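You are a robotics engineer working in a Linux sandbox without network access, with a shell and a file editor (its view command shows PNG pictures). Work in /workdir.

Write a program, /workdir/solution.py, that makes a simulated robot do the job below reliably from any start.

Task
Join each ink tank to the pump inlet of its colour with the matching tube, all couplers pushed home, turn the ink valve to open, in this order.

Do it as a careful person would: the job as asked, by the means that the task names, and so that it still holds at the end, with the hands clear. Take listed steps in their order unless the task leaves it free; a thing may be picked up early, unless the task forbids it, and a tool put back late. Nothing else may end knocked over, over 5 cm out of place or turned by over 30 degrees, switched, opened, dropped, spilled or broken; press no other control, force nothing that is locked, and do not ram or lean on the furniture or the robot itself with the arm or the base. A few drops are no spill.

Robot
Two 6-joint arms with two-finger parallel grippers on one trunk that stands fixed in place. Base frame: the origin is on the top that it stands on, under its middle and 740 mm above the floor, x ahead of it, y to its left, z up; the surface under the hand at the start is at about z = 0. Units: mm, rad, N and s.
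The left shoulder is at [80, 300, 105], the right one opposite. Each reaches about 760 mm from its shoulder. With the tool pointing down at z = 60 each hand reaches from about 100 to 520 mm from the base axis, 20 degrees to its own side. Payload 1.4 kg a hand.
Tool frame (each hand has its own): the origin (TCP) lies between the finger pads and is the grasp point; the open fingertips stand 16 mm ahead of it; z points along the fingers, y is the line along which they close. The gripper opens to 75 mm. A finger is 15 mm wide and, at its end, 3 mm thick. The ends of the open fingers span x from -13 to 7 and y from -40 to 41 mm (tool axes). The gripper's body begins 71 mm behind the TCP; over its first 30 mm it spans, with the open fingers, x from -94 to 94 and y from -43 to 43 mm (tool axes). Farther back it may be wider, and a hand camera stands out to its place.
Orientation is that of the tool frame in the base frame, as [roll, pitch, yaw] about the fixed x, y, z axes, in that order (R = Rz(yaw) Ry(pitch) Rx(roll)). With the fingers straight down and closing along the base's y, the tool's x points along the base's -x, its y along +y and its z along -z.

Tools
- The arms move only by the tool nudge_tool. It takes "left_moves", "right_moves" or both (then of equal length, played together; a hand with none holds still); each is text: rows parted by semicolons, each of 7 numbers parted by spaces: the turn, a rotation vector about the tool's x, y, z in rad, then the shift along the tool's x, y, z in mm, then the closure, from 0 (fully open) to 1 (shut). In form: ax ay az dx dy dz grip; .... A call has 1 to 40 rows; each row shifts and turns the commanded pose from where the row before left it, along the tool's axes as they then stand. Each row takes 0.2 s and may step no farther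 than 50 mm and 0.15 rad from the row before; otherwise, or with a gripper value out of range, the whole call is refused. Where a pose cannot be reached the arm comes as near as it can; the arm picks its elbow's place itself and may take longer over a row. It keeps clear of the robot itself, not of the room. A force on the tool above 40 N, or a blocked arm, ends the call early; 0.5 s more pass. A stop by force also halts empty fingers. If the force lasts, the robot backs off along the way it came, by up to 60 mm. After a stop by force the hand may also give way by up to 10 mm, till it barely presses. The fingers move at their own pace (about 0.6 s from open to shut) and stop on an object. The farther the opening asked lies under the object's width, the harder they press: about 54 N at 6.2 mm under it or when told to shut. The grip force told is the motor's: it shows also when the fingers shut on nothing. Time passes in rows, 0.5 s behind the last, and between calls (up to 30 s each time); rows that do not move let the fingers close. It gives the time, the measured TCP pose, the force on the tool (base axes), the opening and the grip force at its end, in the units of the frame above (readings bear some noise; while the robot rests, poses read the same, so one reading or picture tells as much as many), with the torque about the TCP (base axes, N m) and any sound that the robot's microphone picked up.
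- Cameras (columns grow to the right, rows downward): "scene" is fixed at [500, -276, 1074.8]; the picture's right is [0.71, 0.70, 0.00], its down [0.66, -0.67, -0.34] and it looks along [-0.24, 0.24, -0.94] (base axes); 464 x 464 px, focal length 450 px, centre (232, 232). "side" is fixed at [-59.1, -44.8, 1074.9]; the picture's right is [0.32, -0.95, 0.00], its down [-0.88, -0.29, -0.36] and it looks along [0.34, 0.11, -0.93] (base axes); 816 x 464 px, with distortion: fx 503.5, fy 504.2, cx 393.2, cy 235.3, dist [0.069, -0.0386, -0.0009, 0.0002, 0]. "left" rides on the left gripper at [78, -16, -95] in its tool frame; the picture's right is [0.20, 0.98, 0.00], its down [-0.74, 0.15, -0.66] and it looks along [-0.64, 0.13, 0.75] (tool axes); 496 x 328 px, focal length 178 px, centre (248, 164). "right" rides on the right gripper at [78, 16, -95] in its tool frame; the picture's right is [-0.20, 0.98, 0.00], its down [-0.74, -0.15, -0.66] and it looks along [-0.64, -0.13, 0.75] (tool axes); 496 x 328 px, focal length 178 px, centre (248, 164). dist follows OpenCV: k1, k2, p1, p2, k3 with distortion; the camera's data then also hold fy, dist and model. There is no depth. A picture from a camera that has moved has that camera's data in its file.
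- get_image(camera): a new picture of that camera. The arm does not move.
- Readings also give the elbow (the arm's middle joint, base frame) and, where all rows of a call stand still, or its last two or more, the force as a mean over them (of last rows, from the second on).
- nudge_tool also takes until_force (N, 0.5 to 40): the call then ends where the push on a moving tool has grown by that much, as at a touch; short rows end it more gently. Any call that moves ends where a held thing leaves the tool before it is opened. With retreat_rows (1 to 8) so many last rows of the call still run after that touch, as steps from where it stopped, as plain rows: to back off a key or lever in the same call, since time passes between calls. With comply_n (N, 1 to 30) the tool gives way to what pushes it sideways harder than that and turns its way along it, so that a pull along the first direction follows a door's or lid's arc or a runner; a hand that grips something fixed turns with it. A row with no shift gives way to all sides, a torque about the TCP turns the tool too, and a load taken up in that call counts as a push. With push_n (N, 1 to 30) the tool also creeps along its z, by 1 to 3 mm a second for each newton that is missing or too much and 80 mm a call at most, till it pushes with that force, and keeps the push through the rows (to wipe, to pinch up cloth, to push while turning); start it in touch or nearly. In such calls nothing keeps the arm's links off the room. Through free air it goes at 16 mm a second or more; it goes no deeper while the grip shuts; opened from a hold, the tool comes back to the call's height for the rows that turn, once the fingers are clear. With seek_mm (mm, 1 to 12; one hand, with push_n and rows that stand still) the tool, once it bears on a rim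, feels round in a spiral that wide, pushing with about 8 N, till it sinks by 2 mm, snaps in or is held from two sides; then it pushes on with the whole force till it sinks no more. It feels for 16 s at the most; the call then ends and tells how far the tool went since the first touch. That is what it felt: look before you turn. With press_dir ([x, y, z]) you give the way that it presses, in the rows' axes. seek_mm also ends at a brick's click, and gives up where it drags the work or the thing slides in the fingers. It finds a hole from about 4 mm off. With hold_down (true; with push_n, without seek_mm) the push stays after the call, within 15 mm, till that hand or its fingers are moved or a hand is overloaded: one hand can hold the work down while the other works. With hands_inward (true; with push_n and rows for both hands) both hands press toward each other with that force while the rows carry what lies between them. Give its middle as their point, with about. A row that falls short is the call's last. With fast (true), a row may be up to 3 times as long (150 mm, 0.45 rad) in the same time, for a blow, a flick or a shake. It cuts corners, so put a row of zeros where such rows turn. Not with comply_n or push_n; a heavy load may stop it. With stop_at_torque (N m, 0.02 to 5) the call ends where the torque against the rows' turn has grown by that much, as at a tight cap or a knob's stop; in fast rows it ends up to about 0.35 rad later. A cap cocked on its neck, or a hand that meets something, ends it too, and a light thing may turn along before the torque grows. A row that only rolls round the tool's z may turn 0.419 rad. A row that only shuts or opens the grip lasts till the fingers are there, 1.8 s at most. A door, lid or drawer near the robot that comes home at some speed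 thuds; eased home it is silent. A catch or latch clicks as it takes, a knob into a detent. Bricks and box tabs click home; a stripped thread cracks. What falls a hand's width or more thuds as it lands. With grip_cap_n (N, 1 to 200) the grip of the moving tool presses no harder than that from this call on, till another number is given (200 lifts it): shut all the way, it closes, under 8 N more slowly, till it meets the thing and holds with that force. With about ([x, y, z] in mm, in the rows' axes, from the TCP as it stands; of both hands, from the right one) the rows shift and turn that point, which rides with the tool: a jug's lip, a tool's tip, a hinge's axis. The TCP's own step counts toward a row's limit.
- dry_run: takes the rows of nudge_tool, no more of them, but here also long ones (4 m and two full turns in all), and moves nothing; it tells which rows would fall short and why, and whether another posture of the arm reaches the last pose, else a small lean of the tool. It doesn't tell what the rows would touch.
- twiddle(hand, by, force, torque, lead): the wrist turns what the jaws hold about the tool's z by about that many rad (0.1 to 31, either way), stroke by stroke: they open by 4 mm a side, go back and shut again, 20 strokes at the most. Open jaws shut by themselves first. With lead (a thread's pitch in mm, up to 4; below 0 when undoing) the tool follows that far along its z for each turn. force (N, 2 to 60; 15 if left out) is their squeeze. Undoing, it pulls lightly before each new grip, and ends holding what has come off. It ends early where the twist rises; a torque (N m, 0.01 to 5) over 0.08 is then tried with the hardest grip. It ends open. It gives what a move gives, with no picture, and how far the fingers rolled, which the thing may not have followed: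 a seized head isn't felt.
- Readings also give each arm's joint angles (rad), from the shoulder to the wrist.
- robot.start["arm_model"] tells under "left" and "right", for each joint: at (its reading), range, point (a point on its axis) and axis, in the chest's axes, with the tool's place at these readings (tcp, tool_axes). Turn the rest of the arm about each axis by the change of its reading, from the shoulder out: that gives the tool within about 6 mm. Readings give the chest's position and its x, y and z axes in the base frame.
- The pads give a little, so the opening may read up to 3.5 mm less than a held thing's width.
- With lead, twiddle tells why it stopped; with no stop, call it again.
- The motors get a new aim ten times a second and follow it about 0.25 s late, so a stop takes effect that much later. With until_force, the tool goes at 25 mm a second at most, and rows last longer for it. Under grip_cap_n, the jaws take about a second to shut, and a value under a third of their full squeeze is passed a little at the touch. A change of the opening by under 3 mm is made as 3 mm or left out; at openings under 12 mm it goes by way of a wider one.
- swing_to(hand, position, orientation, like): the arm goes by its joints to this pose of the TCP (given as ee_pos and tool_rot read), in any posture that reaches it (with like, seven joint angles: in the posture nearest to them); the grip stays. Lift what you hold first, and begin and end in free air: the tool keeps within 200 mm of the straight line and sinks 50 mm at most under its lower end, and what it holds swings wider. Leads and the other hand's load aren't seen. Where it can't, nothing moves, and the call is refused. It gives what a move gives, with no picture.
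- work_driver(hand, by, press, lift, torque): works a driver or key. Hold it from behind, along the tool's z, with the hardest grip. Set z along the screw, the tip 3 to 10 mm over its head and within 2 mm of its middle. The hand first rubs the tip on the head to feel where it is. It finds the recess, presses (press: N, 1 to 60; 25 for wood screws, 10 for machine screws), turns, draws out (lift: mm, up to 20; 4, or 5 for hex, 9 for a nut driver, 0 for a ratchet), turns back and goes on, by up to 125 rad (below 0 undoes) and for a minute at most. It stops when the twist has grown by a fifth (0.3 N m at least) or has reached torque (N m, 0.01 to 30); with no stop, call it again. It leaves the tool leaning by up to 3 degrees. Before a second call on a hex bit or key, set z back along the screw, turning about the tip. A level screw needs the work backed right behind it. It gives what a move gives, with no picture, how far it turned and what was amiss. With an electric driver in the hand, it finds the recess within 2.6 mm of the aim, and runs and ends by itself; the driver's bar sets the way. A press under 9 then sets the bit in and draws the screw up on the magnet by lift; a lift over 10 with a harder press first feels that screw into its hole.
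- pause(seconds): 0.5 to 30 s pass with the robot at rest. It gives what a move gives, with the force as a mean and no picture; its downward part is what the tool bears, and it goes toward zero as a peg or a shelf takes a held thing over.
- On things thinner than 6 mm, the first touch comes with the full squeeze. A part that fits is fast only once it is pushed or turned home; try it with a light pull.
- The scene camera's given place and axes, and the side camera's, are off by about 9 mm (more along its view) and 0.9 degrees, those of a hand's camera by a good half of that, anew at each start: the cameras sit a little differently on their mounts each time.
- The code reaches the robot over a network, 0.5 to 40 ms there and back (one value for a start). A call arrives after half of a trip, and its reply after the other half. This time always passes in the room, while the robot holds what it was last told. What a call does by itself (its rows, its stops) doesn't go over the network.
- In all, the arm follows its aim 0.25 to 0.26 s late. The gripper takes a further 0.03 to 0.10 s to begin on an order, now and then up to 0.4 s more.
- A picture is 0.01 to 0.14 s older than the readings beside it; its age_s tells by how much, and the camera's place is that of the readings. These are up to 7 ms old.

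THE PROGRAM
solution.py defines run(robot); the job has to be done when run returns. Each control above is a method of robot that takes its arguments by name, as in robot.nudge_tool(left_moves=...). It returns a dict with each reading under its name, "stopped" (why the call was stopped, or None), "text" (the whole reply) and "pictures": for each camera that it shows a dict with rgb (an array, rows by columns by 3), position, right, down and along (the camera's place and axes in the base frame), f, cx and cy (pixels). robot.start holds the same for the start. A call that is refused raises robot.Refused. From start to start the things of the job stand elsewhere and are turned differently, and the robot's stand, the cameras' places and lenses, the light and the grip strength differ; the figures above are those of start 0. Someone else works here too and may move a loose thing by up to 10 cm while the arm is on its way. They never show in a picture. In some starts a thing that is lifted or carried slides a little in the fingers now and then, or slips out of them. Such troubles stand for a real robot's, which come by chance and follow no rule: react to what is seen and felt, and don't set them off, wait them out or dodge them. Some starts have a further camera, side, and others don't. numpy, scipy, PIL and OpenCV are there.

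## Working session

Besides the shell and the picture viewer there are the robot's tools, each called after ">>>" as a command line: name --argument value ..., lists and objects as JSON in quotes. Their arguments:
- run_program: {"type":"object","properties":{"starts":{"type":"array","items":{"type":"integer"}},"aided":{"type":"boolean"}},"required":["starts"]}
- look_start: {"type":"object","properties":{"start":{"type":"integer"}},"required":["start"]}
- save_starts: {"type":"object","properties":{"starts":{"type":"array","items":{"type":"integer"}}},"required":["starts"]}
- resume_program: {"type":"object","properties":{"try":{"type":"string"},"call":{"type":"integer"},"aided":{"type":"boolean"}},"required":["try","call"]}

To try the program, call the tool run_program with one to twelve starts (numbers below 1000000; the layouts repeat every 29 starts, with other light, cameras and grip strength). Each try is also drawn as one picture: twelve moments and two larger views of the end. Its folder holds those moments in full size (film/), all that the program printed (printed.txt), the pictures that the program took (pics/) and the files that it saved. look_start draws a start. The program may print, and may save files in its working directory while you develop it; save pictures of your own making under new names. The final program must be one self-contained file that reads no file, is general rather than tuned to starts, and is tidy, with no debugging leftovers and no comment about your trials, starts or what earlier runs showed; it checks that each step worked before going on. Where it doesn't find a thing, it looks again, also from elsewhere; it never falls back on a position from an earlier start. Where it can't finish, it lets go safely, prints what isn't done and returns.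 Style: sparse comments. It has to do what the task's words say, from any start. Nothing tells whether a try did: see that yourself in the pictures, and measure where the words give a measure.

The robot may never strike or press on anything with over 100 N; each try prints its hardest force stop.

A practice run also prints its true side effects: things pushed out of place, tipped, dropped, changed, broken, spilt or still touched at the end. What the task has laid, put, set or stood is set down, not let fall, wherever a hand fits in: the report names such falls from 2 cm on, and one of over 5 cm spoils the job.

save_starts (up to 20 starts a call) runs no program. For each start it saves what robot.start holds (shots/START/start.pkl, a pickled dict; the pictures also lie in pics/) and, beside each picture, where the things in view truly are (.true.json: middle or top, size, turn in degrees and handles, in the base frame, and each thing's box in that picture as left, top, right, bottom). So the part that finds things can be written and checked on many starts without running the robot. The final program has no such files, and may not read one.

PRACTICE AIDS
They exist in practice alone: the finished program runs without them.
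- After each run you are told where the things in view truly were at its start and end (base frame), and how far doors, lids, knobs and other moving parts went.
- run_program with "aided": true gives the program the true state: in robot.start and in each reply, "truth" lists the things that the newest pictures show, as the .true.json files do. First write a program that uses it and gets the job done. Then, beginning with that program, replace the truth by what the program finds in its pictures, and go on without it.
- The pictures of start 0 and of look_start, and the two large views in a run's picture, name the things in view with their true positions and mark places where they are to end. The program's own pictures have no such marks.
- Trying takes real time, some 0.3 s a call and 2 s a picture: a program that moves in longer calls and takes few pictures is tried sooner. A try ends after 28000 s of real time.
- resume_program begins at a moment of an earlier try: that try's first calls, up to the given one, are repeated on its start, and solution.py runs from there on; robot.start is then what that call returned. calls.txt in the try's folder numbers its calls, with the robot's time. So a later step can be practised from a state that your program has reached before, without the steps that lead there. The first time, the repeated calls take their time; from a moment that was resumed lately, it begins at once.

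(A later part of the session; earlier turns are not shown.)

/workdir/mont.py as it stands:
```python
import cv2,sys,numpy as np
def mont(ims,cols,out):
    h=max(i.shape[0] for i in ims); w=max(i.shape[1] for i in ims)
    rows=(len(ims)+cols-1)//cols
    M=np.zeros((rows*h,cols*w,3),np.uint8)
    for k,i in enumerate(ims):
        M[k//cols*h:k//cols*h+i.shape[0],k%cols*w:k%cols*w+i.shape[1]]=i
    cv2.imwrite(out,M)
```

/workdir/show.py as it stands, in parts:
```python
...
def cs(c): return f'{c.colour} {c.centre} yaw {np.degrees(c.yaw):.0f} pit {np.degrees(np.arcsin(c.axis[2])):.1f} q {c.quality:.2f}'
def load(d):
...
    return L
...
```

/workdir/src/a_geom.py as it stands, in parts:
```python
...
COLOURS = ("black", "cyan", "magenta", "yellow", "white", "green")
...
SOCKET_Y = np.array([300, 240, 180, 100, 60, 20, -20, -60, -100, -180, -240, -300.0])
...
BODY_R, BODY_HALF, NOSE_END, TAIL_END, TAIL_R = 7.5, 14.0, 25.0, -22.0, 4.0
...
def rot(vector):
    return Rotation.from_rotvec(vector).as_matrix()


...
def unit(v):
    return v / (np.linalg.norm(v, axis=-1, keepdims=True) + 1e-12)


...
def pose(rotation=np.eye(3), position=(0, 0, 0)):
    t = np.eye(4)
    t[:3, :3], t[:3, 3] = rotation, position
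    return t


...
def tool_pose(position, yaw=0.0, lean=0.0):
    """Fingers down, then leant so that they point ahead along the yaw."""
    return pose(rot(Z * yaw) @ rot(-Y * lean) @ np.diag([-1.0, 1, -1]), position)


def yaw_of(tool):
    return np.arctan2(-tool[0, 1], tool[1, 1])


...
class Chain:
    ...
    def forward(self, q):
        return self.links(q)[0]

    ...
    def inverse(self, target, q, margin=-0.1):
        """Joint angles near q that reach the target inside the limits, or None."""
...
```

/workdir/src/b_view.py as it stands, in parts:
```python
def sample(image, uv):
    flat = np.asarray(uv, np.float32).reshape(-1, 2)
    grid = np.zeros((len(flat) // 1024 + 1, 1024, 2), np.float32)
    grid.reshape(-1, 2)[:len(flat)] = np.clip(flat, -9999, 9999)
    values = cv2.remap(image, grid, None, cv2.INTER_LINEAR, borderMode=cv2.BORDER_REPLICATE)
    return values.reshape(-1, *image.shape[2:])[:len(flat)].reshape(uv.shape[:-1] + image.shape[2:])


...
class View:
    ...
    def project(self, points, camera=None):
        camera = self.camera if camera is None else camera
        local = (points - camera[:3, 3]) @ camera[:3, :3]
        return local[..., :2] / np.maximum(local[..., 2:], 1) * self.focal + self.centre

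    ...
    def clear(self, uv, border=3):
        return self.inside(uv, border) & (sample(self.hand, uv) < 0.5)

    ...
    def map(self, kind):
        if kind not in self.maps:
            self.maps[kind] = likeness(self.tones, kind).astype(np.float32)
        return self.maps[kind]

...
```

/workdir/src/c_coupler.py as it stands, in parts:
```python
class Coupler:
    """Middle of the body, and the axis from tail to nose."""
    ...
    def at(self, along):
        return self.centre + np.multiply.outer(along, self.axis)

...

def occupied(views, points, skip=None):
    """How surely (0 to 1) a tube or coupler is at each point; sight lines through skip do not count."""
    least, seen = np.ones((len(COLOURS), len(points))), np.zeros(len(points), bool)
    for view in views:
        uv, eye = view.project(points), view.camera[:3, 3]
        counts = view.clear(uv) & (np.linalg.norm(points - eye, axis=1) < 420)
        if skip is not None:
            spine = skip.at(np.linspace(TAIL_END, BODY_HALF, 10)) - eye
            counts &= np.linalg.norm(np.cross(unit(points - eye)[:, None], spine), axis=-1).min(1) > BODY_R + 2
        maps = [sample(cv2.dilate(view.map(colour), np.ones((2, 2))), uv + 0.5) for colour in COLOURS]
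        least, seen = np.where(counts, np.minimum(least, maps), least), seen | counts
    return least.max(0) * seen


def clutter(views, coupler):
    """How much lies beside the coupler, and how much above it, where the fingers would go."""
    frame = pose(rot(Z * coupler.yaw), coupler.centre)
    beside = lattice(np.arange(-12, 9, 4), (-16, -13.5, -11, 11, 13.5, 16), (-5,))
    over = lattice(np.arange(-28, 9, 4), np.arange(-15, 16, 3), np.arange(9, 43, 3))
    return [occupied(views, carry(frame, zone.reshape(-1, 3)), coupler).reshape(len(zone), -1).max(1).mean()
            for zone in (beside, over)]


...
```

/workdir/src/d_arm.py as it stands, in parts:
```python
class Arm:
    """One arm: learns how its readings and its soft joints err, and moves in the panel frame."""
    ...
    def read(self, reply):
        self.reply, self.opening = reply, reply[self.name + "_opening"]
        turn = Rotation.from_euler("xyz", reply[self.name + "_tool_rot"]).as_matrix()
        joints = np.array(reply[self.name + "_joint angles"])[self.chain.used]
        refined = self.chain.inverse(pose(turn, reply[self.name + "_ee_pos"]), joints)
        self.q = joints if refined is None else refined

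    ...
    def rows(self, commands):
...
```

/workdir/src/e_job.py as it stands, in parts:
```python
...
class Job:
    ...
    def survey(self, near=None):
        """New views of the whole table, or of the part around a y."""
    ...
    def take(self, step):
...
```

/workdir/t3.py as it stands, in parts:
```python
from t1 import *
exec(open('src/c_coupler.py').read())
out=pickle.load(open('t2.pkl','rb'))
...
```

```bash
    def __getattr__(self, k):
        f = getattr(self.r, k)
        def g(**kw):
            CALLS[0] += 1
            return f(**kw)
        return g
run_real = run
def run(robot):
    t = time.time()
    try: (globals().get('experiment') or run_real)(Proxy(robot))
    except Exception: note(traceback.format_exc()); print('CRASH')
    finally: note('END', round(time.time() - t), 'cpu', round(time.process_time())); dump()
EOF
cat > build.sh <<'EOF'
#!/bin/bash
# build.sh [final | experiment.py]
cd /workdir
if [ "$1" = final ]; then cat src/*.py | grep -v '#dbg$' > solution.py; else cat src/*.py dev.py $1 > solution.py; fi
python3 -m py_compile solution.py && wc -l solution.py
EOF
chmod +x build.sh; ./build.sh
cat > show.py <<'EOF'
import sys,pickle,glob,os
exec(''.join(open(f).read() for f in sorted(glob.glob('/workdir/src/*.py'))))
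from mont import mont
np.set_printoptions(precision=1,suppress=True,linewidth=200)
def note(*a): pass
def mark(*a): pass
def keep(*a): pass
def cs(c): return f'{c.colour} {c.centre} yaw {np.degrees(c.yaw):.0f} pit {np.degrees(np.arcsin(c.axis[2])):.1f} q {c.quality:.2f}'
def load(d):
    f=sorted(glob.glob(f'/workdir/runs/{d}/log.pkl'))[-1]; L=pickle.load(open(f,'rb'))
    for e in L: e['dir']=os.path.dirname(f)
    return L
def rgb(e): return e['rgb'] if 'rgb' in e else cv2.imread(f"{e['dir']}/pics/{e['n']:03d}_{e['arm']}.png")[...,::-1]
def mk(e): return View(dict(rgb=rgb(e),f=e['f'],cx=e['c'][0],cy=e['c'][1]),e['camera'],e['mount'],e['opening'])
def draw(e,crop=None,z=2,marks=True):
    v=mk(e); im=cv2.resize(rgb(e)[...,::-1],None,fx=z,fy=z,interpolation=cv2.INTER_CUBIC)
    def dot(uv,c):
        for p in uv:
            if abs(p).max()<2000: cv2.circle(im,tuple(int(round(x)) for x in (p+.5)*z-.5),1 if z>1 else 0,c,-1)
    if marks:
        dot(v.project(FACE_POINTS[::2]),(0,255,255))
        for m in e.get('marks',[]):
            k=Coupler(*m); dot(v.project(k.centre+k.outline(v,BODY,30)[0]),(0,255,0)); dot(v.project(k.at(np.array([NOSE_END,TAIL_END]))),(0,0,255))
    if crop: im=im[crop[1]*z:crop[3]*z,crop[0]*z:crop[2]*z].copy()
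    cv2.putText(im,f"{e.get('n')} {e.get('tracked')}",(3,14),0,.5,(0,0,255),1)
    return im
if __name__=='__main__':
    L=load(sys.argv[1]); idx=eval(sys.argv[2]); crop=eval(sys.argv[3]) if len(sys.argv)>3 else None; z=int(sys.argv[4]) if len(sys.argv)>4 else 1
    ims=[draw(e,crop,z,len(sys.argv)<6) for e in L if e['n'] in idx]
    mont(ims,max(1,min(len(ims),1500//ims[0].shape[1])),'/workdir/v/a.png')
EOF
cat > e4.py <<'EOF'
from show import *
import time
note=print
for s in (29,41,45,52):
    L=[e for e in load(f'017_start{s}') if e['tag']=='survey']; V=[mk(e) for e in L]
    t=time.time()
    for col in COLOURS:
        for c in find_couplers(V,col): print(s,cs(c),np.round(clutter(V,c),2)*100)
    print(time.time()-t)
EOF
python3 e4.py
```

```text
1333 solution.py
29 black [-105.8  -16.9    7.4] yaw -23 pit 0.1 q 8.65 [ 0. 15.]
29 black [-125.6  -78.3    7.3] yaw -23 pit -0.8 q 8.20 [1. 9.]
29 cyan [-151.8   66.3    7.6] yaw 15 pit -0.3 q 3.76 [ 0. 60.]
29 cyan [-169.   124.4    7.7] yaw 18 pit 0.2 q 3.45 [87. 52.]
29 magenta [-75.2 260.9   7.6] yaw -9 pit 0.1 q 6.08 [ 4. 74.]
29 magenta [-66.4 323.8   7.6] yaw -9 pit 0.3 q 3.91 [84. 82.]
29 yellow [ -81.8 -174.2    7.4] yaw -23 pit -0.2 q 9.24 [ 2. 47.]
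29 yellow [-107.1 -232.9    7.4] yaw -24 pit 0.0 q 7.54 [ 4. 39.]
29 white [-54.6  39.8   7.5] yaw -1 pit -0.4 q 8.00 [ 1. 34.]
29 white [-50.3 104.5   7.8] yaw -1 pit -0.3 q 7.04 [ 0. 20.]
29 green [ -44.2 -330.6    7.5] yaw 9 pit -0.1 q 3.64 [ 0. 24.]
29 green [ -33.6 -393.1    7.5] yaw 10 pit 0.1 q 2.09 [ 0. 37.]
4.437298536300659
41 black [-86.3 -54.9   7.4] yaw 19 pit -0.0 q 11.00 [0. 4.]
41 black [ -65.9 -115.4    7.4] yaw 19 pit -0.1 q 7.70 [0. 1.]
41 cyan [-65.5 172.9   7.4] yaw 18 pit -0.1 q 6.32 [0. 7.]
41 cyan [-85.9 233.5   7.6] yaw 18 pit -0.4 q 5.65 [0. 0.]
41 magenta [-159.8  309.1    7.4] yaw -34 pit 0.4 q 3.76 [52. 27.]
41 magenta [-196.3  256.3    7.4] yaw -34 pit 0.2 q 3.74 [ 4. 32.]
41 yellow [-138.5 -198.3    7.6] yaw 5 pit -0.0 q 6.44 [ 0. 21.]
41 yellow [-145.6 -134.6    7.5] yaw 6 pit -0.1 q 5.43 [46. 36.]
41 white [-127.9   75.4    7.8] yaw -7 pit -0.5 q 8.01 [ 0. 11.]
41 white [-135.4   11.7    7.3] yaw -7 pit -0.0 q 7.79 [ 0. 22.]
41 green [ -54.  -327.6    7.5] yaw 15 pit -0.1 q 4.96 [ 0. 31.]
41 green [ -37.9 -389.     7.5] yaw 15 pit -0.0 q 3.07 [14. 35.]
3.6923534870147705
45 black [-105.6  -38.5    7.5] yaw -14 pit 0.1 q 8.36 [0. 6.]
45 black [-121.  -100.2    7.2] yaw -14 pit -0.2 q 6.72 [ 2. 20.]
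45 cyan [-169.5   62.9    7.6] yaw 20 pit 0.3 q 2.40 [ 98. 100.]
45 cyan [-191.1  123.5    7.5] yaw 19 pit 0.0 q 1.18 [ 0. 34.]
45 magenta [-190.3  192.9    7.5] yaw -174 pit 0.1 q 2.55 [ 4. 49.]
45 magenta [-195.8  256.4    7.7] yaw 6 pit -0.4 q 2.31 [11. 70.]
45 yellow [ -67.9 -159.8    7.5] yaw -9 pit -0.4 q 4.38 [ 8. 63.]
45 yellow [ -77.4 -222.5    7.5] yaw -8 pit -0.3 q 3.18 [32. 52.]
45 white [-61.8  65.4   7.8] yaw -25 pit 0.1 q 7.59 [ 0. 21.]
45 white [-33.9 123.3   7.6] yaw -25 pit -0.4 q 6.54 [ 0. 71.]
45 green [ -60.1 -288.2    7.5] yaw -6 pit -0.1 q 2.68 [ 0. 17.]
45 green [ -69.9 -351.6    7.5] yaw -6 pit -0.0 q 0.71 [ 1. 19.]
3.3224122524261475
52 black [-68.4 -66.    7.3] yaw 31 pit -0.5 q 9.91 [0. 2.]
52 black [-101.   -10.8    7.2] yaw 31 pit -2.2 q 8.96 [0. 5.]
52 cyan [-148.3  127.9    7.6] yaw 24 pit 0.1 q 5.00 [0. 1.]
52 cyan [-173.5  186.4    8.3] yaw 24 pit 0.1 q 4.43 [0. 0.]
52 magenta [-71.4 298.4   7.5] yaw 25 pit -0.0 q 4.06 [ 0. 78.]
52 magenta [-98.8 355.7   7.5] yaw 25 pit -0.0 q 2.51 [10. 70.]
52 yellow [-138.8 -183.1    7.7] yaw -11 pit 0.2 q 6.86 [ 3. 31.]
52 yellow [-127.6 -121.     7.6] yaw -10 pit 0.6 q 6.78 [51. 49.]
52 white [-72.4 113.7   7.8] yaw 24 pit 0.1 q 8.39 [ 0. 38.]
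52 white [-45.4  55.2   7.8] yaw 25 pit 0.2 q 7.90 [ 0. 56.]
52 green [ -72.4 -274.8    7.5] yaw -25 pit -0.0 q 5.44 [0. 4.]
52 green [ -98.7 -332.8    7.5] yaw -25 pit 0.1 q 4.48 [48. 10.]
3.8091087341308594
```

```bash
cd /workdir; python3 - <<'EOF'
s=open('src/c_coupler.py').read()
a=s.index('def occupied'); b=s.index('def clutter')
s=s[:a]+'''def occupied(views, points, skip=None):
    """How surely (0 to 1) a tube or coupler is at each point; sight lines through skip do not count."""
    least, sights = np.ones((len(COLOURS), len(points))), []
    for view in views:
        uv, eye = view.project(points), view.camera[:3, 3]
        counts = view.clear(uv) & (np.linalg.norm(points - eye, axis=1) < 420)
        if skip is not None:
            spine = skip.at(np.linspace(TAIL_END, BODY_HALF, 10)) - eye
            counts &= np.linalg.norm(np.cross(unit(points - eye)[:, None], spine), axis=-1).min(1) > BODY_R + 2
        maps = [sample(cv2.dilate(view.map(colour), np.ones((2, 2))), uv + 0.5) for colour in COLOURS]
        least = np.where(counts, np.minimum(least, maps), least)
        sights.append(unit(points - eye) * counts[:, None])
    parallax = np.linalg.norm(np.cross(np.array(sights)[:, None], sights), axis=-1).max((0, 1))
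    return least.max(0) * ((parallax > 0.35) | (points[:, 2] < 5) & np.any(sights, (0, 2)))


'''+s[b:]
open('src/c_coupler.py','w').write(s)
EOF
python3 e4.py | awk '{print $1,$2,$(NF-1),$NF}' | paste -sd' ' | fold -w 200; ./build.sh
```

```text
29 black [0. 5.] 29 black [1. 8.] 29 cyan 0. 10.] 29 cyan [87. 2.] 29 magenta 4. 15.] 29 magenta [84. 46.] 29 yellow 2. 33.] 29 yellow [4. 5.] 29 white 1. 27.] 29 white 0. 16.] 29 green [0. 0.] 29 gre
en [0. 0.] 4.413250207901001  4.413250207901001 4.413250207901001 41 black [0. 0.] 41 black [0. 0.] 41 cyan [0. 0.] 41 cyan [0. 0.] 41 magenta [52. 1.] 41 magenta 4. 10.] 41 yellow [0. 0.] 41 yellow [
46. 3.] 41 white [0. 0.] 41 white [0. 0.] 41 green [0. 0.] 41 green [14. 0.] 3.853074550628662  3.853074550628662 3.853074550628662 45 black [0. 0.] 45 black [2. 4.] 45 cyan [98. 13.] 45 cyan [0. 3.] 
45 magenta [4. 7.] 45 magenta [11. 9.] 45 yellow 8. 13.] 45 yellow [32. 26.] 45 white [0. 1.] 45 white 0. 71.] 45 green [0. 0.] 45 green [1. 0.] 3.510554075241089  3.510554075241089 3.510554075241089 
52 black [0. 0.] 52 black [0. 0.] 52 cyan [0. 0.] 52 cyan [0. 0.] 52 magenta 0. 41.] 52 magenta [10. 28.] 52 yellow [3. 6.] 52 yellow [51. 18.] 52 white [0. 1.] 52 white 0. 46.] 52 green [0. 1.] 52 gr
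een [48. 0.] 3.751326084136963  3.751326084136963 3.751326084136963
1335 solution.py
```

>>> run_program --starts '[55]'

```text
start 55: the program ran to its end; ended at 10 s after 12 calls; force stops 0; side effects: none; picture: runs/018_start55/film.png
truly, at the start (base frame, mm): magenta ink tube middle [261.0, 301.0, 3.0]; magenta coupler middle [354.0, 351.0, 8.0], turned -80.0 degrees; magenta coupler middle [365.0, 288.0, 8.0], turned -80.0 degrees; cyan ink tube middle [259.0, 174.0, 3.0]; cyan coupler middle [364.0, 185.0, 8.0], turned -101.0 degrees; cyan coupler middle [352.0, 122.0, 8.0], turned -101.0 degrees; white ink tube middle [260.0, -3.0, 3.0]; white coupler middle [343.0, 62.0, 8.0], turned -69.0 degrees; white coupler middle [366.0, 2.0, 8.0], turned -69.0 degrees; black ink tube middle [231.0, -114.0, 3.0]; black coupler middle [314.0, -49.0, 8.0], turned -69.0 degrees; black coupler middle [337.0, -108.0, 8.0], turned -69.0 degrees; yellow ink tube middle [220.0, -253.0, 3.0]; yellow coupler middle [301.0, -185.0, 8.0], turned -68.0 degrees; yellow coupler middle [325.0, -244.0, 8.0], turned -68.0 degrees; green ink tube middle [249.0, -364.0, 3.0]
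truly, at the end (base frame, mm): magenta ink tube middle [261.0, 301.0, 3.0]; magenta coupler middle [354.0, 351.0, 8.0], turned -80.0 degrees; magenta coupler middle [365.0, 288.0, 8.0], turned -80.0 degrees; cyan ink tube middle [259.0, 174.0, 3.0]; cyan coupler middle [364.0, 185.0, 8.0], turned -101.0 degrees; cyan coupler middle [352.0, 122.0, 8.0], turned -101.0 degrees; white ink tube middle [260.0, -3.0, 3.0]; white coupler middle [343.0, 62.0, 8.0], turned -69.0 degrees; white coupler middle [366.0, 2.0, 8.0], turned -69.0 degrees; black ink tube middle [231.0, -114.0, 3.0]; black coupler middle [314.0, -49.0, 8.0], turned -69.0 degrees; black coupler middle [337.0, -108.0, 8.0], turned -69.0 degrees; yellow ink tube middle [220.0, -253.0, 3.0]; yellow coupler middle [301.0, -185.0, 8.0], turned -68.0 degrees; yellow coupler middle [325.0, -244.0, 8.0], turned -68.0 degrees; green ink tube middle [249.0, -364.0, 3.0]
CRASH
```

```bash
cd /workdir; tail -20 runs/018_start55/out.txt | cut -c1-200
```

```text
    job.find_panel()
    ~~~~~~~~~~~~~~^^
  File "solution.py", line 1063, in find_panel
    self.views += self.use(arm).calibrate()
                  ~~~~~~~~^^^^^
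  File "solution.py", line 1057, in use
    other.park()
    ~~~~~~~~~~^^
  File "solution.py", line 908, in park
    self.travel(inv(self.panel_pose(self.model)) @ tool_pose((260, self.side * 430, 150), 0, 0.2))
    ~~~~~~~~~~~^^^^^^^^^^^^^^^^^^^^^^^^^^^^^^^^^^^^^^^^^^^^^^^^^^^^^^^^^^^^^^^^^^^^^^^^^^^^^^^^^^^
  File "solution.py", line 900, in travel
    self.move(*self.route(target), opening=opening)
               ~~~~~~~~~~^^^^^^^^
  File "solution.py", line 896, in route
    halfway = [tool_pose((here + there)[:3, 3] / 2, 0, 0.6)] * (abs(yaw_of(here) - yaw_of(there)) > 2)
              ~~~~~~~~~~~~~~~~~~~~~~~~~~~~~~~~~~~~~~~~~~~~~~~^~~~~~~~~~~~~~~~~~~~~~~~~~~~~~~~~~~~~~~~~
TypeError: can't multiply sequence by non-int of type 'numpy.bool'

[12] END 12 cpu 1
```

```bash
cd /workdir; python3 - <<'EOF'
s=open('src/d_arm.py').read()
s=s.replace('''        halfway = [tool_pose((here + there)[:3, 3] / 2, 0, 0.6)] * (abs(yaw_of(here) - yaw_of(there)) > 2)
''','''        halfway = [tool_pose((here + there)[:3, 3] / 2, 0, 0.6)] if abs(yaw_of(here) - yaw_of(there)) > 2 else []
''')
open('src/d_arm.py','w').write(s)
EOF
cat > mock.py <<'EOF'
from show import *
import time
ST=pickle.load(open(sorted(glob.glob('shots/*/start.pkl'))[0],'rb'))
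class Mock:
    start=ST
    def __init__(s): s.job=None; s.reply=dict(ST); s.reply.update(stopped=None,text='')
    def dry_run(s,**k): return dict(text='ok')
    def nudge_tool(s,**k):
        (key,rows),=k.items(); n=key.split('_')[0]; a=[a for a in s.job.arms if a.name==n][0]
        T=a.chain.forward(a.command); q=a.q
        for r in rows.split(';'):
            v=np.array(r.split(),float); T=T@pose(rot(v[:3]),v[3:6]); q=a.chain.inverse(T,q,-1)
        j=np.zeros(7); j[a.chain.used]=q
        s.reply.update({n+'_ee_pos':T[:3,3],n+'_tool_rot':Rotation.from_matrix(T[:3,:3]).as_euler('xyz'),n+'_joint angles':j,n+'_opening':max(13.4,75*(1-v[6])),n+'_wrist_force':[0,0,0]})
        return s.reply
    def get_image(s,camera): return ST
def job_from(L,views):
    r=Mock(); j=Job(r); r.job=j
    for a in j.arms: a.model=[e for e in L if e['arm']==a.name][-1]['model'].copy(); a.sightings=[]
    j.panel.colours='cyan black magenta black cyan magenta yellow white green white green yellow'.split()
    j.views=[mk(e) for e in views]; j.panel.plugged|=views[-1].get('plugged',set())
    return j
EOF
cat > e5.py <<'EOF'
from mock import *
import show
show.note=lambda *a:print(*a); show.dg=lambda d:d
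L=load('017_start45'); j=job_from(L,[e for e in L if e['tag']=='survey'])
t=time.time()
steps=list(itertools.islice(j.steps(COLOURS),12))
for s in steps: print(s.arm.name,cs(s.coupler),s.grasp,SOCKET_Y[s.socket],s.spot and cs(s.spot))
print(time.time()-t)
show.refit=lambda v,c:c; show.fit_held=lambda v,h,s:Coupler(h.colour,h.centre,h.axis,1); Arm.register=lambda *a:0
show.note=lambda *a:print(*a) if a[0] in('STEP','TROUBLE') else 0
j.take(steps[0]); j.take([s for s in steps if s.spot][0]); j.survey(); print(time.time()-t)
EOF
python3 e5.py
```

```text
 option black [-105.6  -38.5    7.5] yaw -14 pit 0.1 q 8.36 to 240.0 clutter 0.00 0.00 cost 41
 option black [-121.  -100.2    7.2] yaw -14 pit -0.2 q 6.72 to 100.0 clutter 0.02 0.04 cost 1
 option cyan [-191.1  123.5    7.5] yaw 19 pit 0.0 q 1.18 to 300.0 clutter 0.00 0.03 cost 15
 option cyan [-169.5   62.9    7.6] yaw 20 pit 0.3 q 2.40 to 60.0 clutter 0.98 0.13 cost 63
 option magenta [-195.8  256.4    7.7] yaw 6 pit -0.4 q 2.31 to 180.0 clutter 0.11 0.09 cost 13
 option magenta [-190.3  192.9    7.5] yaw -174 pit 0.1 q 2.55 to 20.0 clutter 0.04 0.07 cost 35
 option yellow [ -67.9 -159.8    7.5] yaw -9 pit -0.4 q 4.38 to -20.0 clutter 0.08 0.13 cost 8
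 option yellow [ -77.4 -222.5    7.5] yaw -8 pit -0.3 q 3.18 to -300.0 clutter 0.32 0.26 cost 22
 option white [-33.9 123.3   7.6] yaw -25 pit -0.4 q 6.54 to -60.0 clutter 0.00 0.71 cost 74
 option white [-61.8  65.4   7.8] yaw -25 pit 0.1 q 7.59 to -180.0 clutter 0.00 0.01 cost 30
 option green [ -60.1 -288.2    7.5] yaw -6 pit -0.1 q 2.68 to -100.0 clutter 0.00 0.00 cost 16
 option green [ -69.9 -351.6    7.5] yaw -6 pit -0.0 q 0.71 to -240.0 clutter 0.01 0.00 cost -17
right green [ -69.9 -351.6    7.5] yaw -6 pit -0.0 q 0.71 Grasp(lean=np.float64(0.7330382858376184), turn=0, hold=(1.5, 0, 9)) -240.0 None
right black [-121.  -100.2    7.2] yaw -14 pit -0.2 q 6.72 Grasp(lean=np.float64(0.7330382858376184), turn=0, hold=(1.5, 0, 9)) 100.0 None
left black [-121.  -100.2    7.2] yaw -14 pit -0.2 q 6.72 Grasp(lean=np.float64(0.7330382858376184), turn=0, hold=(1.5, 0, 9)) 100.0 None
right yellow [ -67.9 -159.8    7.5] yaw -9 pit -0.4 q 4.38 Grasp(lean=np.float64(0.7330382858376184), turn=0, hold=(1.5, 0, 9)) -20.0 None
left magenta [-195.8  256.4    7.7] yaw 6 pit -0.4 q 2.31 Grasp(lean=np.float64(0.7330382858376184), turn=0, hold=(1.5, 0, 9)) 180.0 None
right magenta [-195.8  256.4    7.7] yaw 6 pit -0.4 q 2.31 Grasp(lean=np.float64(0.7330382858376184), turn=0, hold=(1.5, 0, 9)) 180.0 None
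left cyan [-191.1  123.5    7.5] yaw 19 pit 0.0 q 1.18 Grasp(lean=np.float64(0.7330382858376184), turn=0, hold=(1.5, 0, 9)) 300.0 None
right green [ -60.1 -288.2    7.5] yaw -6 pit -0.1 q 2.68 Grasp(lean=np.float64(0.7330382858376184), turn=0, hold=(1.5, 0, 9)) -100.0 None
right green [ -69.9 -351.6    7.5] yaw -6 pit -0.0 q 0.71 Grasp(lean=0.15, turn=0, hold=(1, 0, 12.5)) -240.0 green [-110.  -320.     7.5] yaw 0 pit 0.0 q 0.00
right green [ -69.9 -351.6    7.5] yaw -6 pit -0.0 q 0.71 Grasp(lean=0.15, turn=0, hold=(1, 0, 12.5)) -240.0 green [ -80.  -320.     7.5] yaw 0 pit 0.0 q 0.00
right yellow [ -77.4 -222.5    7.5] yaw -8 pit -0.3 q 3.18 Grasp(lean=np.float64(0.7330382858376184), turn=0, hold=(1.5, 0, 9)) -300.0 None
right white [-61.8  65.4   7.8] yaw -25 pit 0.1 q 7.59 Grasp(lean=np.float64(0.7330382858376184), turn=0, hold=(1.5, 0, 9)) -180.0 None
6.003097772598267
STEP right green [ -69.9 -351.6    7.5] yaw -6 pit -0.0 q 0.71 to -240.0 None
TROUBLE the right arm cannot push there
STEP right green [ -69.9 -351.6    7.5] yaw -6 pit -0.0 q 0.71 to -240.0 (Grasp(lean=0.15, turn=0, hold=(1, 0, 12.5)), 'green [-110.  -320.     7.5] yaw 0 pit 0.0 q 0.00')
6.452528715133667
```

```bash
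cd /workdir; ./build.sh
```

```text
1335 solution.py
```

>>> run_program --starts '[55]'

```text
start 55: the program ran to its end; ended at 1149 s after 876 calls; force stops 7, the hardest at 42 N; side effects: none; picture: runs/019_start55/film.png
truly, at the start (base frame, mm): magenta ink tube middle [261.0, 301.0, 3.0]; magenta coupler middle [354.0, 351.0, 8.0], turned -80.0 degrees; magenta coupler middle [365.0, 288.0, 8.0], turned -80.0 degrees; cyan ink tube middle [259.0, 174.0, 3.0]; cyan coupler middle [364.0, 185.0, 8.0], turned -101.0 degrees; cyan coupler middle [352.0, 122.0, 8.0], turned -101.0 degrees; white ink tube middle [260.0, -3.0, 3.0]; white coupler middle [343.0, 62.0, 8.0], turned -69.0 degrees; white coupler middle [366.0, 2.0, 8.0], turned -69.0 degrees; black ink tube middle [231.0, -114.0, 3.0]; black coupler middle [314.0, -49.0, 8.0], turned -69.0 degrees; black coupler middle [337.0, -108.0, 8.0], turned -69.0 degrees; yellow ink tube middle [220.0, -253.0, 3.0]; yellow coupler middle [301.0, -185.0, 8.0], turned -68.0 degrees; yellow coupler middle [325.0, -244.0, 8.0], turned -68.0 degrees; green ink tube middle [249.0, -364.0, 3.0]
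truly, at the end (base frame, mm): magenta ink tube middle [331.0, -11.0, 15.0]; magenta coupler middle [422.0, 10.0, 45.0], turned -90.0 degrees; magenta coupler middle [342.0, 83.0, 8.0], turned -2.0 degrees; cyan ink tube middle [347.0, 169.0, 27.0]; cyan coupler middle [422.0, 290.0, 45.0], turned -90.0 degrees; cyan coupler middle [422.0, 50.0, 45.0], turned -90.0 degrees; white ink tube middle [382.0, -177.0, 32.0]; white coupler middle [422.0, -71.0, 45.0], turned -88.0 degrees; white coupler middle [421.0, -190.0, 45.0], turned -90.0 degrees; black ink tube middle [354.0, 180.0, 28.0]; black coupler middle [421.0, 230.0, 45.0], turned -89.0 degrees; black coupler middle [422.0, 90.0, 45.0], turned -90.0 degrees; yellow ink tube middle [357.0, -142.0, 34.0]; yellow coupler middle [422.0, -30.0, 45.0], turned -89.0 degrees; yellow coupler middle [421.0, -286.0, 14.0], turned -141.0 degrees; green ink tube middle [266.0, -199.0, 4.0]
CRASH
```

```bash
cd /workdir; grep -v "option\|push\|refit" runs/019_start55/out.txt | cut -c1-190 | head -150
```

```text
[26] STEP left cyan [-84.9 132.6   7.5] yaw -12 pit 0.1 q 5.27 to 60.0 None
[28]   pre 45 cyan [-84.9 132.8   7.3] yaw -11 pit -0.0 q 6.19
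[30]   pre 20 cyan [-84.8 132.8   7.2] yaw -11 pit 0.0 q 7.01
[31]   at [-0.3 -0.2  0.3  0.1 -0.1 -0. ]
[32]   closed 13.3 [-0.4 -0.2 -0.2  0.1  0.  -0. ]
[35]   held cyan [-1.1  0.  11.1] yaw 180 pit 41.9 q 0.00 -> cyan [-1.4  0.5 11.6] yaw -180 pit 41.8 q 0.89 13.3
[38]    touch [0. 0.] [ 1.2 -1.5  1.7]
[42]     seen [ 1.2 -1.9  1.9]
[45]    touch [ 0.9 -1. ] [1.3 1.  2.5]
[49]     seen [1.2 0.8 2.4]
[52]    touch [ 0.7 -2.3] [ 2.   0.8 -0.3]
[56]     seen [ 6.8  0.4 -0.4]
[61]     seen [12.3  0.4 -0.5]
[81] STEP left cyan [-72.6 190.9   7.5] yaw 35 pit 0.0 q 1.87 to 300.0 None
[84]   pre 45 cyan [-72.7 190.2   7.4] yaw 35 pit -0.0 q 2.72
[86]   pre 20 cyan [-72.6 190.3   7. ] yaw 35 pit 0.0 q 3.62
[87]   at [ 0.6  1.8 -0.9  0.3  0.1  0.4]
[88]   closed 13.4 [ 1.4  1.3 -0.7  0.2 -0.1  0.2]
[91]   held cyan [ 0.2 -0.   9.2] yaw -180 pit 42.2 q 0.00 -> cyan [-0.5  0.5 10.5] yaw -180 pit 42.6 q 0.81 13.4
[94]    touch [0. 0.] [ 0.3  1.  -2.1]
[98]     seen [ 8.   0.  -0.8]
[102]    STOP stopped in row 3 (left hand): the force on the tool passed its limit at 40 N (the readings are from after the stop); the commanded pose is now the measured one t: 124.3
left_ee_pos: [404.8, 290.8, 58.5]
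left_tool_rot: [-3.112, 0.752, -3.109]
left_wrist_force: [-2.1, -1.2, 0.5]
left_ft_torque: [0.0, 0.04, 0.04]
left_opening: 13.4
left_finger_force: 53.5
left_joint angles: [0.026, -0.143, 0.0, 2.374, 0.159, 1.583, 0.044]
left_elbow: [42.1, 300.0, 366.1]
righ
[102] TROUBLE the left arm was stopped: stopped in row 3 (left hand): the force on the tool passed its limit at 40 N (the readings are from after the stop); the commanded pose is now the mea
[123] STEP right green [ -81.5 -339.4    7.7] yaw 26 pit -0.1 q 3.36 to -240.0 None
[125]   pre 45 green [ -81.3 -340.2    7.2] yaw 25 pit -0.2 q 4.27
[127]   pre 20 green [ -81.2 -340.3    6.9] yaw 25 pit -0.1 q 5.20
[128]   at [-0.9 -0.4 -0.1 -0.2 -0.1 -0.4]
[129]   closed 13.3 [-0.9  0.1 -0.6 -0.2 -0.1 -0.4]
[132]   held green [-1.7 -0.  11.1] yaw 180 pit 42.1 q 0.00 -> green [-2.3 -0.3 12.7] yaw -180 pit 42.4 q 0.79 13.3
[135]    touch [0. 0.] [-0.9 -0.7 -2.2]
[139]     seen [ 7.6 -0.4 -0.3]
[140]    STOP stopped in row 3 (right hand): the force on the tool passed its limit at 40 N (the readings are from after the stop); the commanded pose is now the measured one t: 175.5
left_ee_pos: [266.0, 439.6, 154.7]
left_tool_rot: [3.121, 0.219, -3.131]
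left_wrist_force: [-0.2, -0.5, 0.0]
left_ft_torque: [0.02, -0.03, -0.02]
left_opening: 74.9
left_finger_force: 0.1
left_joint angles: [-0.569, -0.12, 0.0, 1.803, 1.262, 1.475, -0.546]
left_elbow: [49.9, 294.2, 367.1]
r
[140] TROUBLE the right arm was stopped: stopped in row 3 (right hand): the force on the tool passed its limit at 40 N (the readings are from after the stop); the commanded pose is now the m
[161] STEP right black [-99.4 -98.7   7.1] yaw 21 pit -0.8 q 5.69 to 100.0 None
[164]   pre 45 black [-99.3 -99.1   7.3] yaw 21 pit -0.7 q 6.57
[166]   pre 20 black [-99.3 -99.    7.2] yaw 21 pit -0.6 q 7.43
[167]   at [-1.3 -2.2  0.4 -0.6 -0.  -0.3]
[168]   closed 13.3 [-0.9 -1.7  0.  -0.1 -0.  -0.1]
[171]   held black [-1.8  0.  12. ] yaw 180 pit 42.6 q 0.00 -> black [-3.4 -0.2 12.1] yaw 180 pit 40.4 q 0.74 13.3
[174]    touch [0. 0.] [0.1 2.8 2. ]
[178]     seen [-0.1  3.3  2.1]
[181]    touch [-1.7 -1. ] [ 0.2 -0.6  5.1]
[185]     seen [ 0.3 -0.6  8.7]
[188]    touch [-1.5 -2. ] [ 0.3 -0.8  3.7]
[192]     seen [-0.  -0.5  5.1]
[195]    touch [-1.3 -2.5] [0.3 1.1 4. ]
[199]     seen [-0.1  1.3  4.9]
[202]    touch [-1.6 -2.8] [ 0.3 -1.6  1.7]
[206]     seen [ 5.6 -0.2 -0. ]
[211]     seen [11.  -0.2 -0.1]
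[231] STEP left black [-130.5  -26.3    7.5] yaw -82 pit -0.0 q 4.24 to 240.0 None
[233]   pre 45 black [-130.3  -26.2    7.5] yaw -82 pit -0.0 q 5.13
[235]   pre 20 black [-130.4  -26.3    7.8] yaw -82 pit -0.1 q 5.97
[236]   at [ 2.7  0.1  2.6 -0.2 -0.1  0.2]
[237]   closed 13.4 [ 2.4 -0.   2.6 -0.1 -0.1  0.2]
[240]   held black [ 1.3 -0.  12.7] yaw -180 pit 42.2 q 0.00 -> black [ 0.   0.3 14.2] yaw -180 pit 44.0 q 0.86 13.4
[243]    touch [0. 0.] [-0.1  0.1 -1.4]
[247]     seen [7.8 0.1 0.1]
[251]     seen [11.7  0.1  0.2]
[271] STEP left cyan [-66.  315.6   7.4] yaw 55 pit -0.4 q 2.01 to 300.0 None
[274]   pre 45 cyan [-65.3 315.4   7.4] yaw 53 pit -0.8 q 2.71
[276]   pre 20 cyan [-65.2 315.1   8.2] yaw 53 pit -1.4 q 3.40
[277]   at [-2.3  2.4 -0.3  0.5  0.5  0.3]
[278]   closed 13.3 [-2.1  2.4 -0.7  0.7  0.5  0. ]
[281]   held cyan [-0.7 -0.  10.1] yaw -180 pit 43.7 q 0.00 -> cyan [-1.1  0.4 11. ] yaw -180 pit 47.0 q 0.77 13.3
[284]    touch [0. 0.] [ 0.7 -0.8 -2.2]
[288]     seen [ 9.2 -0.  -0.2]
[292]     seen [13.8 -0.1 -0.4]
[312] STEP right white [-90.6  72.6   7.8] yaw 19 pit -0.2 q 5.72 to -60.0 None
[314]   pre 45 white [-90.5  72.6   8.1] yaw 19 pit -0.1 q 6.48
[316]   pre 20 white [-90.6  72.8   8.1] yaw 18 pit 0.1 q 7.25
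[317]   at [-0.1  0.4  0.6 -0.  -0.2 -0. ]
[318]   closed 13.4 [ 0.2  0.4  0.  -0.1 -0.1  0. ]
[321]   held white [-0.5 -0.  10.8] yaw -180 pit 42.0 q 0.00 -> white [-1.2 -0.1 12.8] yaw 180 pit 41.8 q 0.61 13.3
[324]    touch [0. 0.] [0.5 0.4 0.4]
[328]     seen [ 6.1 -0.2  0.1]
[333]     seen [11.3 -0.2 -0. ]
[355] STEP right yellow [-135.1 -175.2    7.6] yaw 22 pit -0.1 q 4.23 to -20.0 None
[358]   pre 45 yellow [-135.2 -175.5    7. ] yaw 22 pit -0.1 q 5.07
[360]   pre 20 yellow [-135.1 -175.4    7.8] yaw 22 pit -0.1 q 5.87
[361]   at [ 0.9  0.7  0.6  0.3 -0.2  0. ]
[362]   closed 13.3 [ 0.2  0.9 -0.1  0.1 -0.1  0. ]
[365]   held yellow [-0.4 -0.  10.6] yaw -180 pit 42.2 q 0.00 -> yellow [ 0.4 -0.2 10.6] yaw -180 pit 40.2 q 0.74 13.3
[368]    touch [0. 0.] [ 0.2  2.1 -0.1]
[372]     seen [-0.   2.4  0.4]
[375]    touch [-1.7 -0.2] [ 1.  -0.9  0.3]
[379]     seen [ 5.5 -0.6  0.7]
[384]     seen [10.9 -0.5  0.6]
[404] STEP right yellow [ -96.6 -231.6    7.7] yaw -58 pit 0.2 q 3.66 to -300.0 None
[407]   pre 45 yellow [ -96.4 -231.5    7.4] yaw -58 pit 0.1 q 4.65
[409]   pre 20 yellow [ -96.1 -231.4    7.4] yaw -58 pit -0.2 q 5.56
[410]   at [-0.5 -0.  -1.2 -0.1  0.1  0.2]
[411]   closed 13.4 [ 0.4  0.2 -1.3 -0.2  0.   0.1]
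[414]   held yellow [-1.6 -0.  10. ] yaw -180 pit 42.4 q 0.00 -> yellow [-2.2  0.1  9.7] yaw 180 pit 39.9 q 0.76 13.3
[417]    touch [0. 0.] [1.1 1.1 0.1]
[421]     seen [ 5.4  0.5 -0.1]
[425]    STOP stopped in row 3 (right hand): the force on the tool passed its limit at 40 N (the readings are from after the stop); the commanded pose is now the measured one t: 538.7
left_ee_pos: [269.3, 432.5, 155.3]
left_tool_rot: [3.124, 0.223, -3.137]
left_wrist_force: [-0.7, 0.4, -0.3]
left_ft_torque: [0.01, -0.02, -0.01]
left_opening: 75.0
left_finger_force: 0.1
left_joint angles: [-0.543, -0.129, 0.0, 1.808, 1.258, 1.471, -0.524]
left_elbow: [48.0, 292.8, 366.9]

[425] TROUBLE the right arm was stopped: stopped in row 3 (right hand): the force on the tool passed its limit at 40 N (the readings are from after the stop); the commanded pose is now the m
[446] STEP right yellow [ -80.3 -297.6    8.4] yaw -45 pit -11.8 q 3.73 to -300.0 None
[449]   pre 45 yellow [ -81.  -297.5   10.1] yaw -44 pit -13.1 q 4.60
[451]   pre 20 yellow [ -80.7 -297.7    9.4] yaw -44 pit -13.1 q 5.27
[452]   at [-1.3  0.1 -0.6  0.2 -0.2 -0.3]
[453]   closed 13.4 [-1.7  1.  -1.8  0.2  0.1  0.1]
[456]   held yellow [-2.8  0.  11.4] yaw -180 pit 55.0 q 0.00 -> yellow [-2.5 -0.1 11.2] yaw 180 pit 54.4 q 0.70 13.4
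[459]    touch [0. 0.] [ 0.1  1.5 -2.3]
[463]     seen [ 2.1  2.7 -0.4]
[466]    touch [-1.4  0.2] [ 0.2 -0.1 -3. ]
[470]     seen [7.1 0.3 0.2]
[472]    STOP stopped in row 3 (right hand): the arm was blocked; the commanded pose is now the measured one t: 606.2
left_ee_pos: [272.5, 433.1, 157.4]
left_tool_rot: [3.117, 0.218, -3.138]
left_wrist_force: [0.1, 0.0, 0.5]
left_ft_torque: [-0.03, -0.01, -0.03]
left_opening: 75.0
left_finger_force: 0.0
left_joint angles: [-0.532, -0.115, 0.0, 1.789, 1.265, 1.484, -0.517]
left_elbow: [51.2, 295.0, 366.9]
r
[472] TROUBLE the right arm was stopped: stopped in row 3 (right hand): the arm was blocked; the commanded pose is now the measured one
[495] STEP right yellow [ -92.7 -296.7    7.7] yaw -40 pit 0.1 q 4.02 to -300.0 None
[498]   pre 45 yellow [ -92.9 -296.7    7.5] yaw -39 pit -0.1 q 4.90
[500]   pre 20 yellow [ -92.6 -296.6    7.2] yaw -40 pit -0.0 q 5.67
[501]   at [-1.1  1.1 -1.3  0.2 -0.3  0.2]
```

```bash
cd /workdir; grep "^\[" runs/019_start55/out.txt | awk -F'[][]' '$2>500' | grep -v "option\|push\|refit\|pre 45\|touch\|STOP\|  at" | cut -c1-150 | head -90; tail -3 runs/019_start55/out.txt; ls runs/019_start55/pics/*.png | wc -l
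```

```text
[502]   closed 13.3 [-1.1  1.  -1.4  0.1 -0.3  0.1]
[505]   held yellow [-2.8 -0.  11. ] yaw -180 pit 42.2 q 0.00 -> yellow [-1.8 -0.  10.5] yaw -180 pit 41.6 q 0.78 13.3
[512]     seen [ 6.   0.2 -0.4]
[513] TROUBLE the right arm was stopped: stopped in row 3 (right hand): the arm was blocked; the commanded pose is now the measured one
[536] STEP left magenta [-82.1 360.    7.7] yaw 10 pit -0.1 q 2.92 to 180.0 None
[540]   pre 20 magenta [-82.1 360.4   7.9] yaw 10 pit -0.0 q 4.76
[542]   closed 13.3 [ 0.9  0.4 -1.6  0.1  0.2  0. ]
[545]   held magenta [-1.1 -0.   9.2] yaw -180 pit 41.8 q 0.00 -> magenta [-2.1  0.3 11.8] yaw -180 pit 42.0 q 0.86 13.3
[552]     seen [ 6.6  0.2 -0.3]
[557] TROUBLE the left arm was stopped: stopped in row 3 (left hand): the force on the tool passed its limit at 42 N (the readings are from after the 
[578] STEP right white [-75.5  -0.1   8.3] yaw 85 pit 0.1 q 3.39 to -180.0 (Grasp(lean=0.15, turn=0, hold=(1, 0, 12.5)), 'white [ -80.  -160.     7.5]
[582]   pre 20 white [-79.9  -0.4  10.8] yaw 85 pit -0.0 q 5.08
[584]   closed 13.0 [ 1.1  0.5  0.4 -0.1 -0.2 -0.2]
[607] STEP right white [-103.9 -111.5   12.4] yaw 27 pit -13.2 q 4.03 to -180.0 None
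[612]   pre 20 white [-103.8 -110.7   10.4] yaw 27 pit -13.0 q 5.13
[614] TROUBLE the right arm was stopped: stopped in row 1 (right hand): the force on the tool passed its limit at 40 N (the readings are from after th
[634] STEP right white [ -91.4 -106.7    7.7] yaw 23 pit -2.1 q 4.26 to -180.0 None
[639]   pre 20 white [ -91.6 -106.4    8.1] yaw 21 pit -1.8 q 5.41
[641]   closed 13.6 [ 1.2  2.1  1.2  0.6 -0.5  0.1]
[644]   held white [ 1.6 -0.  10.7] yaw -180 pit 44.5 q 0.00 -> white [ 2.3 -0.  10. ] yaw 180 pit 46.6 q 0.72 13.4
[651]     seen [ 4.1 -0.3  0.3]
[653] TROUBLE the right arm was stopped: stopped in row 3 (right hand): the arm was blocked; the commanded pose is now the measured one
[674] STEP right yellow [ -43.1 -227.1    7.6] yaw -12 pit -0.7 q 4.59 to -300.0 None
[679]   pre 20 yellow [ -43.  -227.     7.6] yaw -12 pit -0.8 q 6.49
[681]   closed 13.4 [ 0.7  0.1 -1.   0.1  0.   0.3]
[684]   held yellow [-0.9 -0.   9.9] yaw -180 pit 42.7 q 0.00 -> yellow [-0.6  0.1 10.5] yaw 180 pit 40.4 q 0.79 13.4
[691]     seen [ 1.2  2.1 -1.7]
[698]     seen [6.3 0.5 0.6]
[701] TROUBLE the right arm was stopped: stopped in row 3 (right hand): the force on the tool passed its limit at 40 N (the readings are from after th
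[722] STEP right white [-103.2 -114.3    8.4] yaw 30 pit -1.3 q 4.74 to -180.0 None
[727]   pre 20 white [-103.1 -114.4    8.1] yaw 30 pit -1.3 q 6.01
[729]   closed 13.4 [-0.5  2.7 -0.5  0.2  0.1  0.2]
[732]   held white [-0.3 -0.  10. ] yaw -180 pit 43.4 q 0.00 -> white [-1.   0.1  9.1] yaw -180 pit 43.8 q 0.56 13.3
[739]     seen [5.1 0.1 0.3]
[744]     seen [10.1  0.1  0.3]
[764] STEP left magenta [-112.4  247.7    7.6] yaw 67 pit 0.3 q 3.19 to 180.0 None
[768]   pre 20 magenta [-112.   247.4    7. ] yaw 67 pit 0.1 q 4.74
[770]   closed 13.3 [-2.4  1.3 -0.9  0.   0.4 -0.1]
[773]   held magenta [-1.2 -0.  10.1] yaw 180 pit 41.8 q 0.00 -> magenta [-1.3  0.5 11. ] yaw -180 pit 41.8 q 0.78 13.3
[780]     seen [ 5.8  0.5 -0.6]
[784] TROUBLE the left arm was stopped: stopped in row 3 (left hand): the force on the tool passed its limit at 40 N (the readings are from after the 
[805] STEP left magenta [-51.7 158.3   8.3] yaw -7 pit -10.8 q 4.08 to 20.0 None
[810]   pre 20 magenta [-52.1 158.    9.5] yaw -6 pit -10.2 q 5.40
[812]   closed 13.4 [-0.5  0.6  0.   0.   0.1  0.2]
[815]   held magenta [-0.8 -0.  11.8] yaw -180 pit 52.1 q 0.00 -> magenta [-1.   0.2 12.4] yaw -180 pit 52.2 q 0.71 13.4
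[822]     seen [ 6.2  0.1 -0.5]
[827]     seen [11.5  0.  -0.5]
[847] STEP left magenta [-101.5  154.1    7.8] yaw 50 pit -0.7 q 2.99 to 180.0 (Grasp(lean=0.15, turn=0, hold=(1, 0, 12.5)), 'magenta [-110.    60.   
[852]   pre 20 magenta [-101.6  153.9    7.6] yaw 50 pit -0.9 q 4.76
[854]   closed 13.4 [ 0.4 -1.3 -0.4 -0.1 -0.3 -0.1]
[876] Traceback (most recent call last):
[876] END 1881 cpu 102
<run_path>.Trouble: the right arm cannot reach that pose

[876] END 1881 cpu 102
284
```

```bash
cd /workdir; grep "^\[" runs/019_start55/out.txt | grep "push\|touch" | awk -F'[][]' '($2>50&&$2<62)||($2>93&&$2<103)||($2>134&&$2<141)||($2>416&&$2<426)||($2>180&&$2<185)||($2>283&&$2<292)' | cut -c1-150
```

```text
[52]    touch [ 0.7 -2.3] [ 2.   0.8 -0.3]
[53]     push 4 [3.4 1.1 0.7] [-2.1, -0.9, -1.1] False
[54]     push 8 [6.2 1.9 1.3] [-4.2, -1.8, -2.3] False
[55]     push 12 [9.8 2.3 1.6] [-11.3, 1.4, -3.7] False
[57]     push 16 [12.4  3.1  2. ] [-17.7, 1.9, -1.8] False
[58]     push 19 [16.9  3.5  2.8] [-19.0, 0.7, -3.7] True
[59]     push 12 [15.3  2.7  1.6] [-12.6, -0.6, -1.6] False
[60]     push 0 [12.4  0.7 -0.2] [-0.3, -1.7, 0.2] False
[94]    touch [0. 0.] [ 0.3  1.  -2.1]
[95]     push 4 [3.7 0.1 0.2] [-2.5, 0.2, -2.4] False
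[96]     push 8 [6.1 0.3 1. ] [-6.2, 0.4, -2.6] False
[97]     push 12 [9.9 0.2 1.6] [-10.6, 0.0, -2.9] False
[99]     push 16 [12.   0.5  2. ] [-26.5, -0.4, -5.8] False
[100]     push 19 [12.5  0.5  2.4] [-28.4, -0.3, -2.8] False
[101]     push 22 [13.   0.6  3. ] [-32.4, -0.1, -3.1] False
[135]    touch [0. 0.] [-0.9 -0.7 -2.2]
[136]     push 4 [ 3.2 -0.7  0.4] [-1.6, 0.3, -1.7] False
[137]     push 8 [ 6.2 -0.8  0.6] [-5.7, -0.1, -4.0] False
[138]     push 12 [10.  -1.   1.4] [-10.3, 0.1, -1.7] False
[181]    touch [-1.7 -1. ] [ 0.2 -0.6  5.1]
[182]     push 4 [ 1.3 -2.1  7.7] [-4.0, -1.0, -1.4] False
[183]     push 8 [ 3.2 -3.2  9.8] [-8.5, -0.8, -1.6] False
[184]     push 12 [ 4.7 -4.6 10.3] [-12.2, 1.3, -0.9] False
[284]    touch [0. 0.] [ 0.7 -0.8 -2.2]
[285]     push 4 [4.8 0.1 0.6] [-2.6, 0.2, 0.5] False
[286]     push 8 [8.4 0.1 1.1] [-4.6, -0.8, -0.9] False
[287]     push 12 [11.  -0.1  1.6] [-13.2, 0.3, 1.9] False
[289]     push 16 [16.2 -1.4  2.8] [-14.3, 0.2, -3.0] True
[290]     push 12 [15.5 -0.5  1.6] [-14.2, -1.0, -1.3] False
[291]     push 0 [13.3  0.4 -0.3] [-1.3, -1.0, 1.5] False
[417]    touch [0. 0.] [1.1 1.1 0.1]
[418]     push 4 [2.1 1.  0.4] [-3.3, -0.4, -2.3] False
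[419]     push 8 [4.2 1.  0.7] [-4.0, -0.4, -3.0] False
[420]     push 12 [7.1 1.2 1.7] [-14.5, -2.0, -4.4] False
[422]     push 16 [8.  1.5 1.9] [-26.5, -2.0, -5.9] False
[423]     push 19 [9.1 1.6 2.4] [-28.8, -1.5, -4.2] False
[424]     push 22 [9.6 1.8 2.8] [-37.6, -2.2, -4.9] False
```

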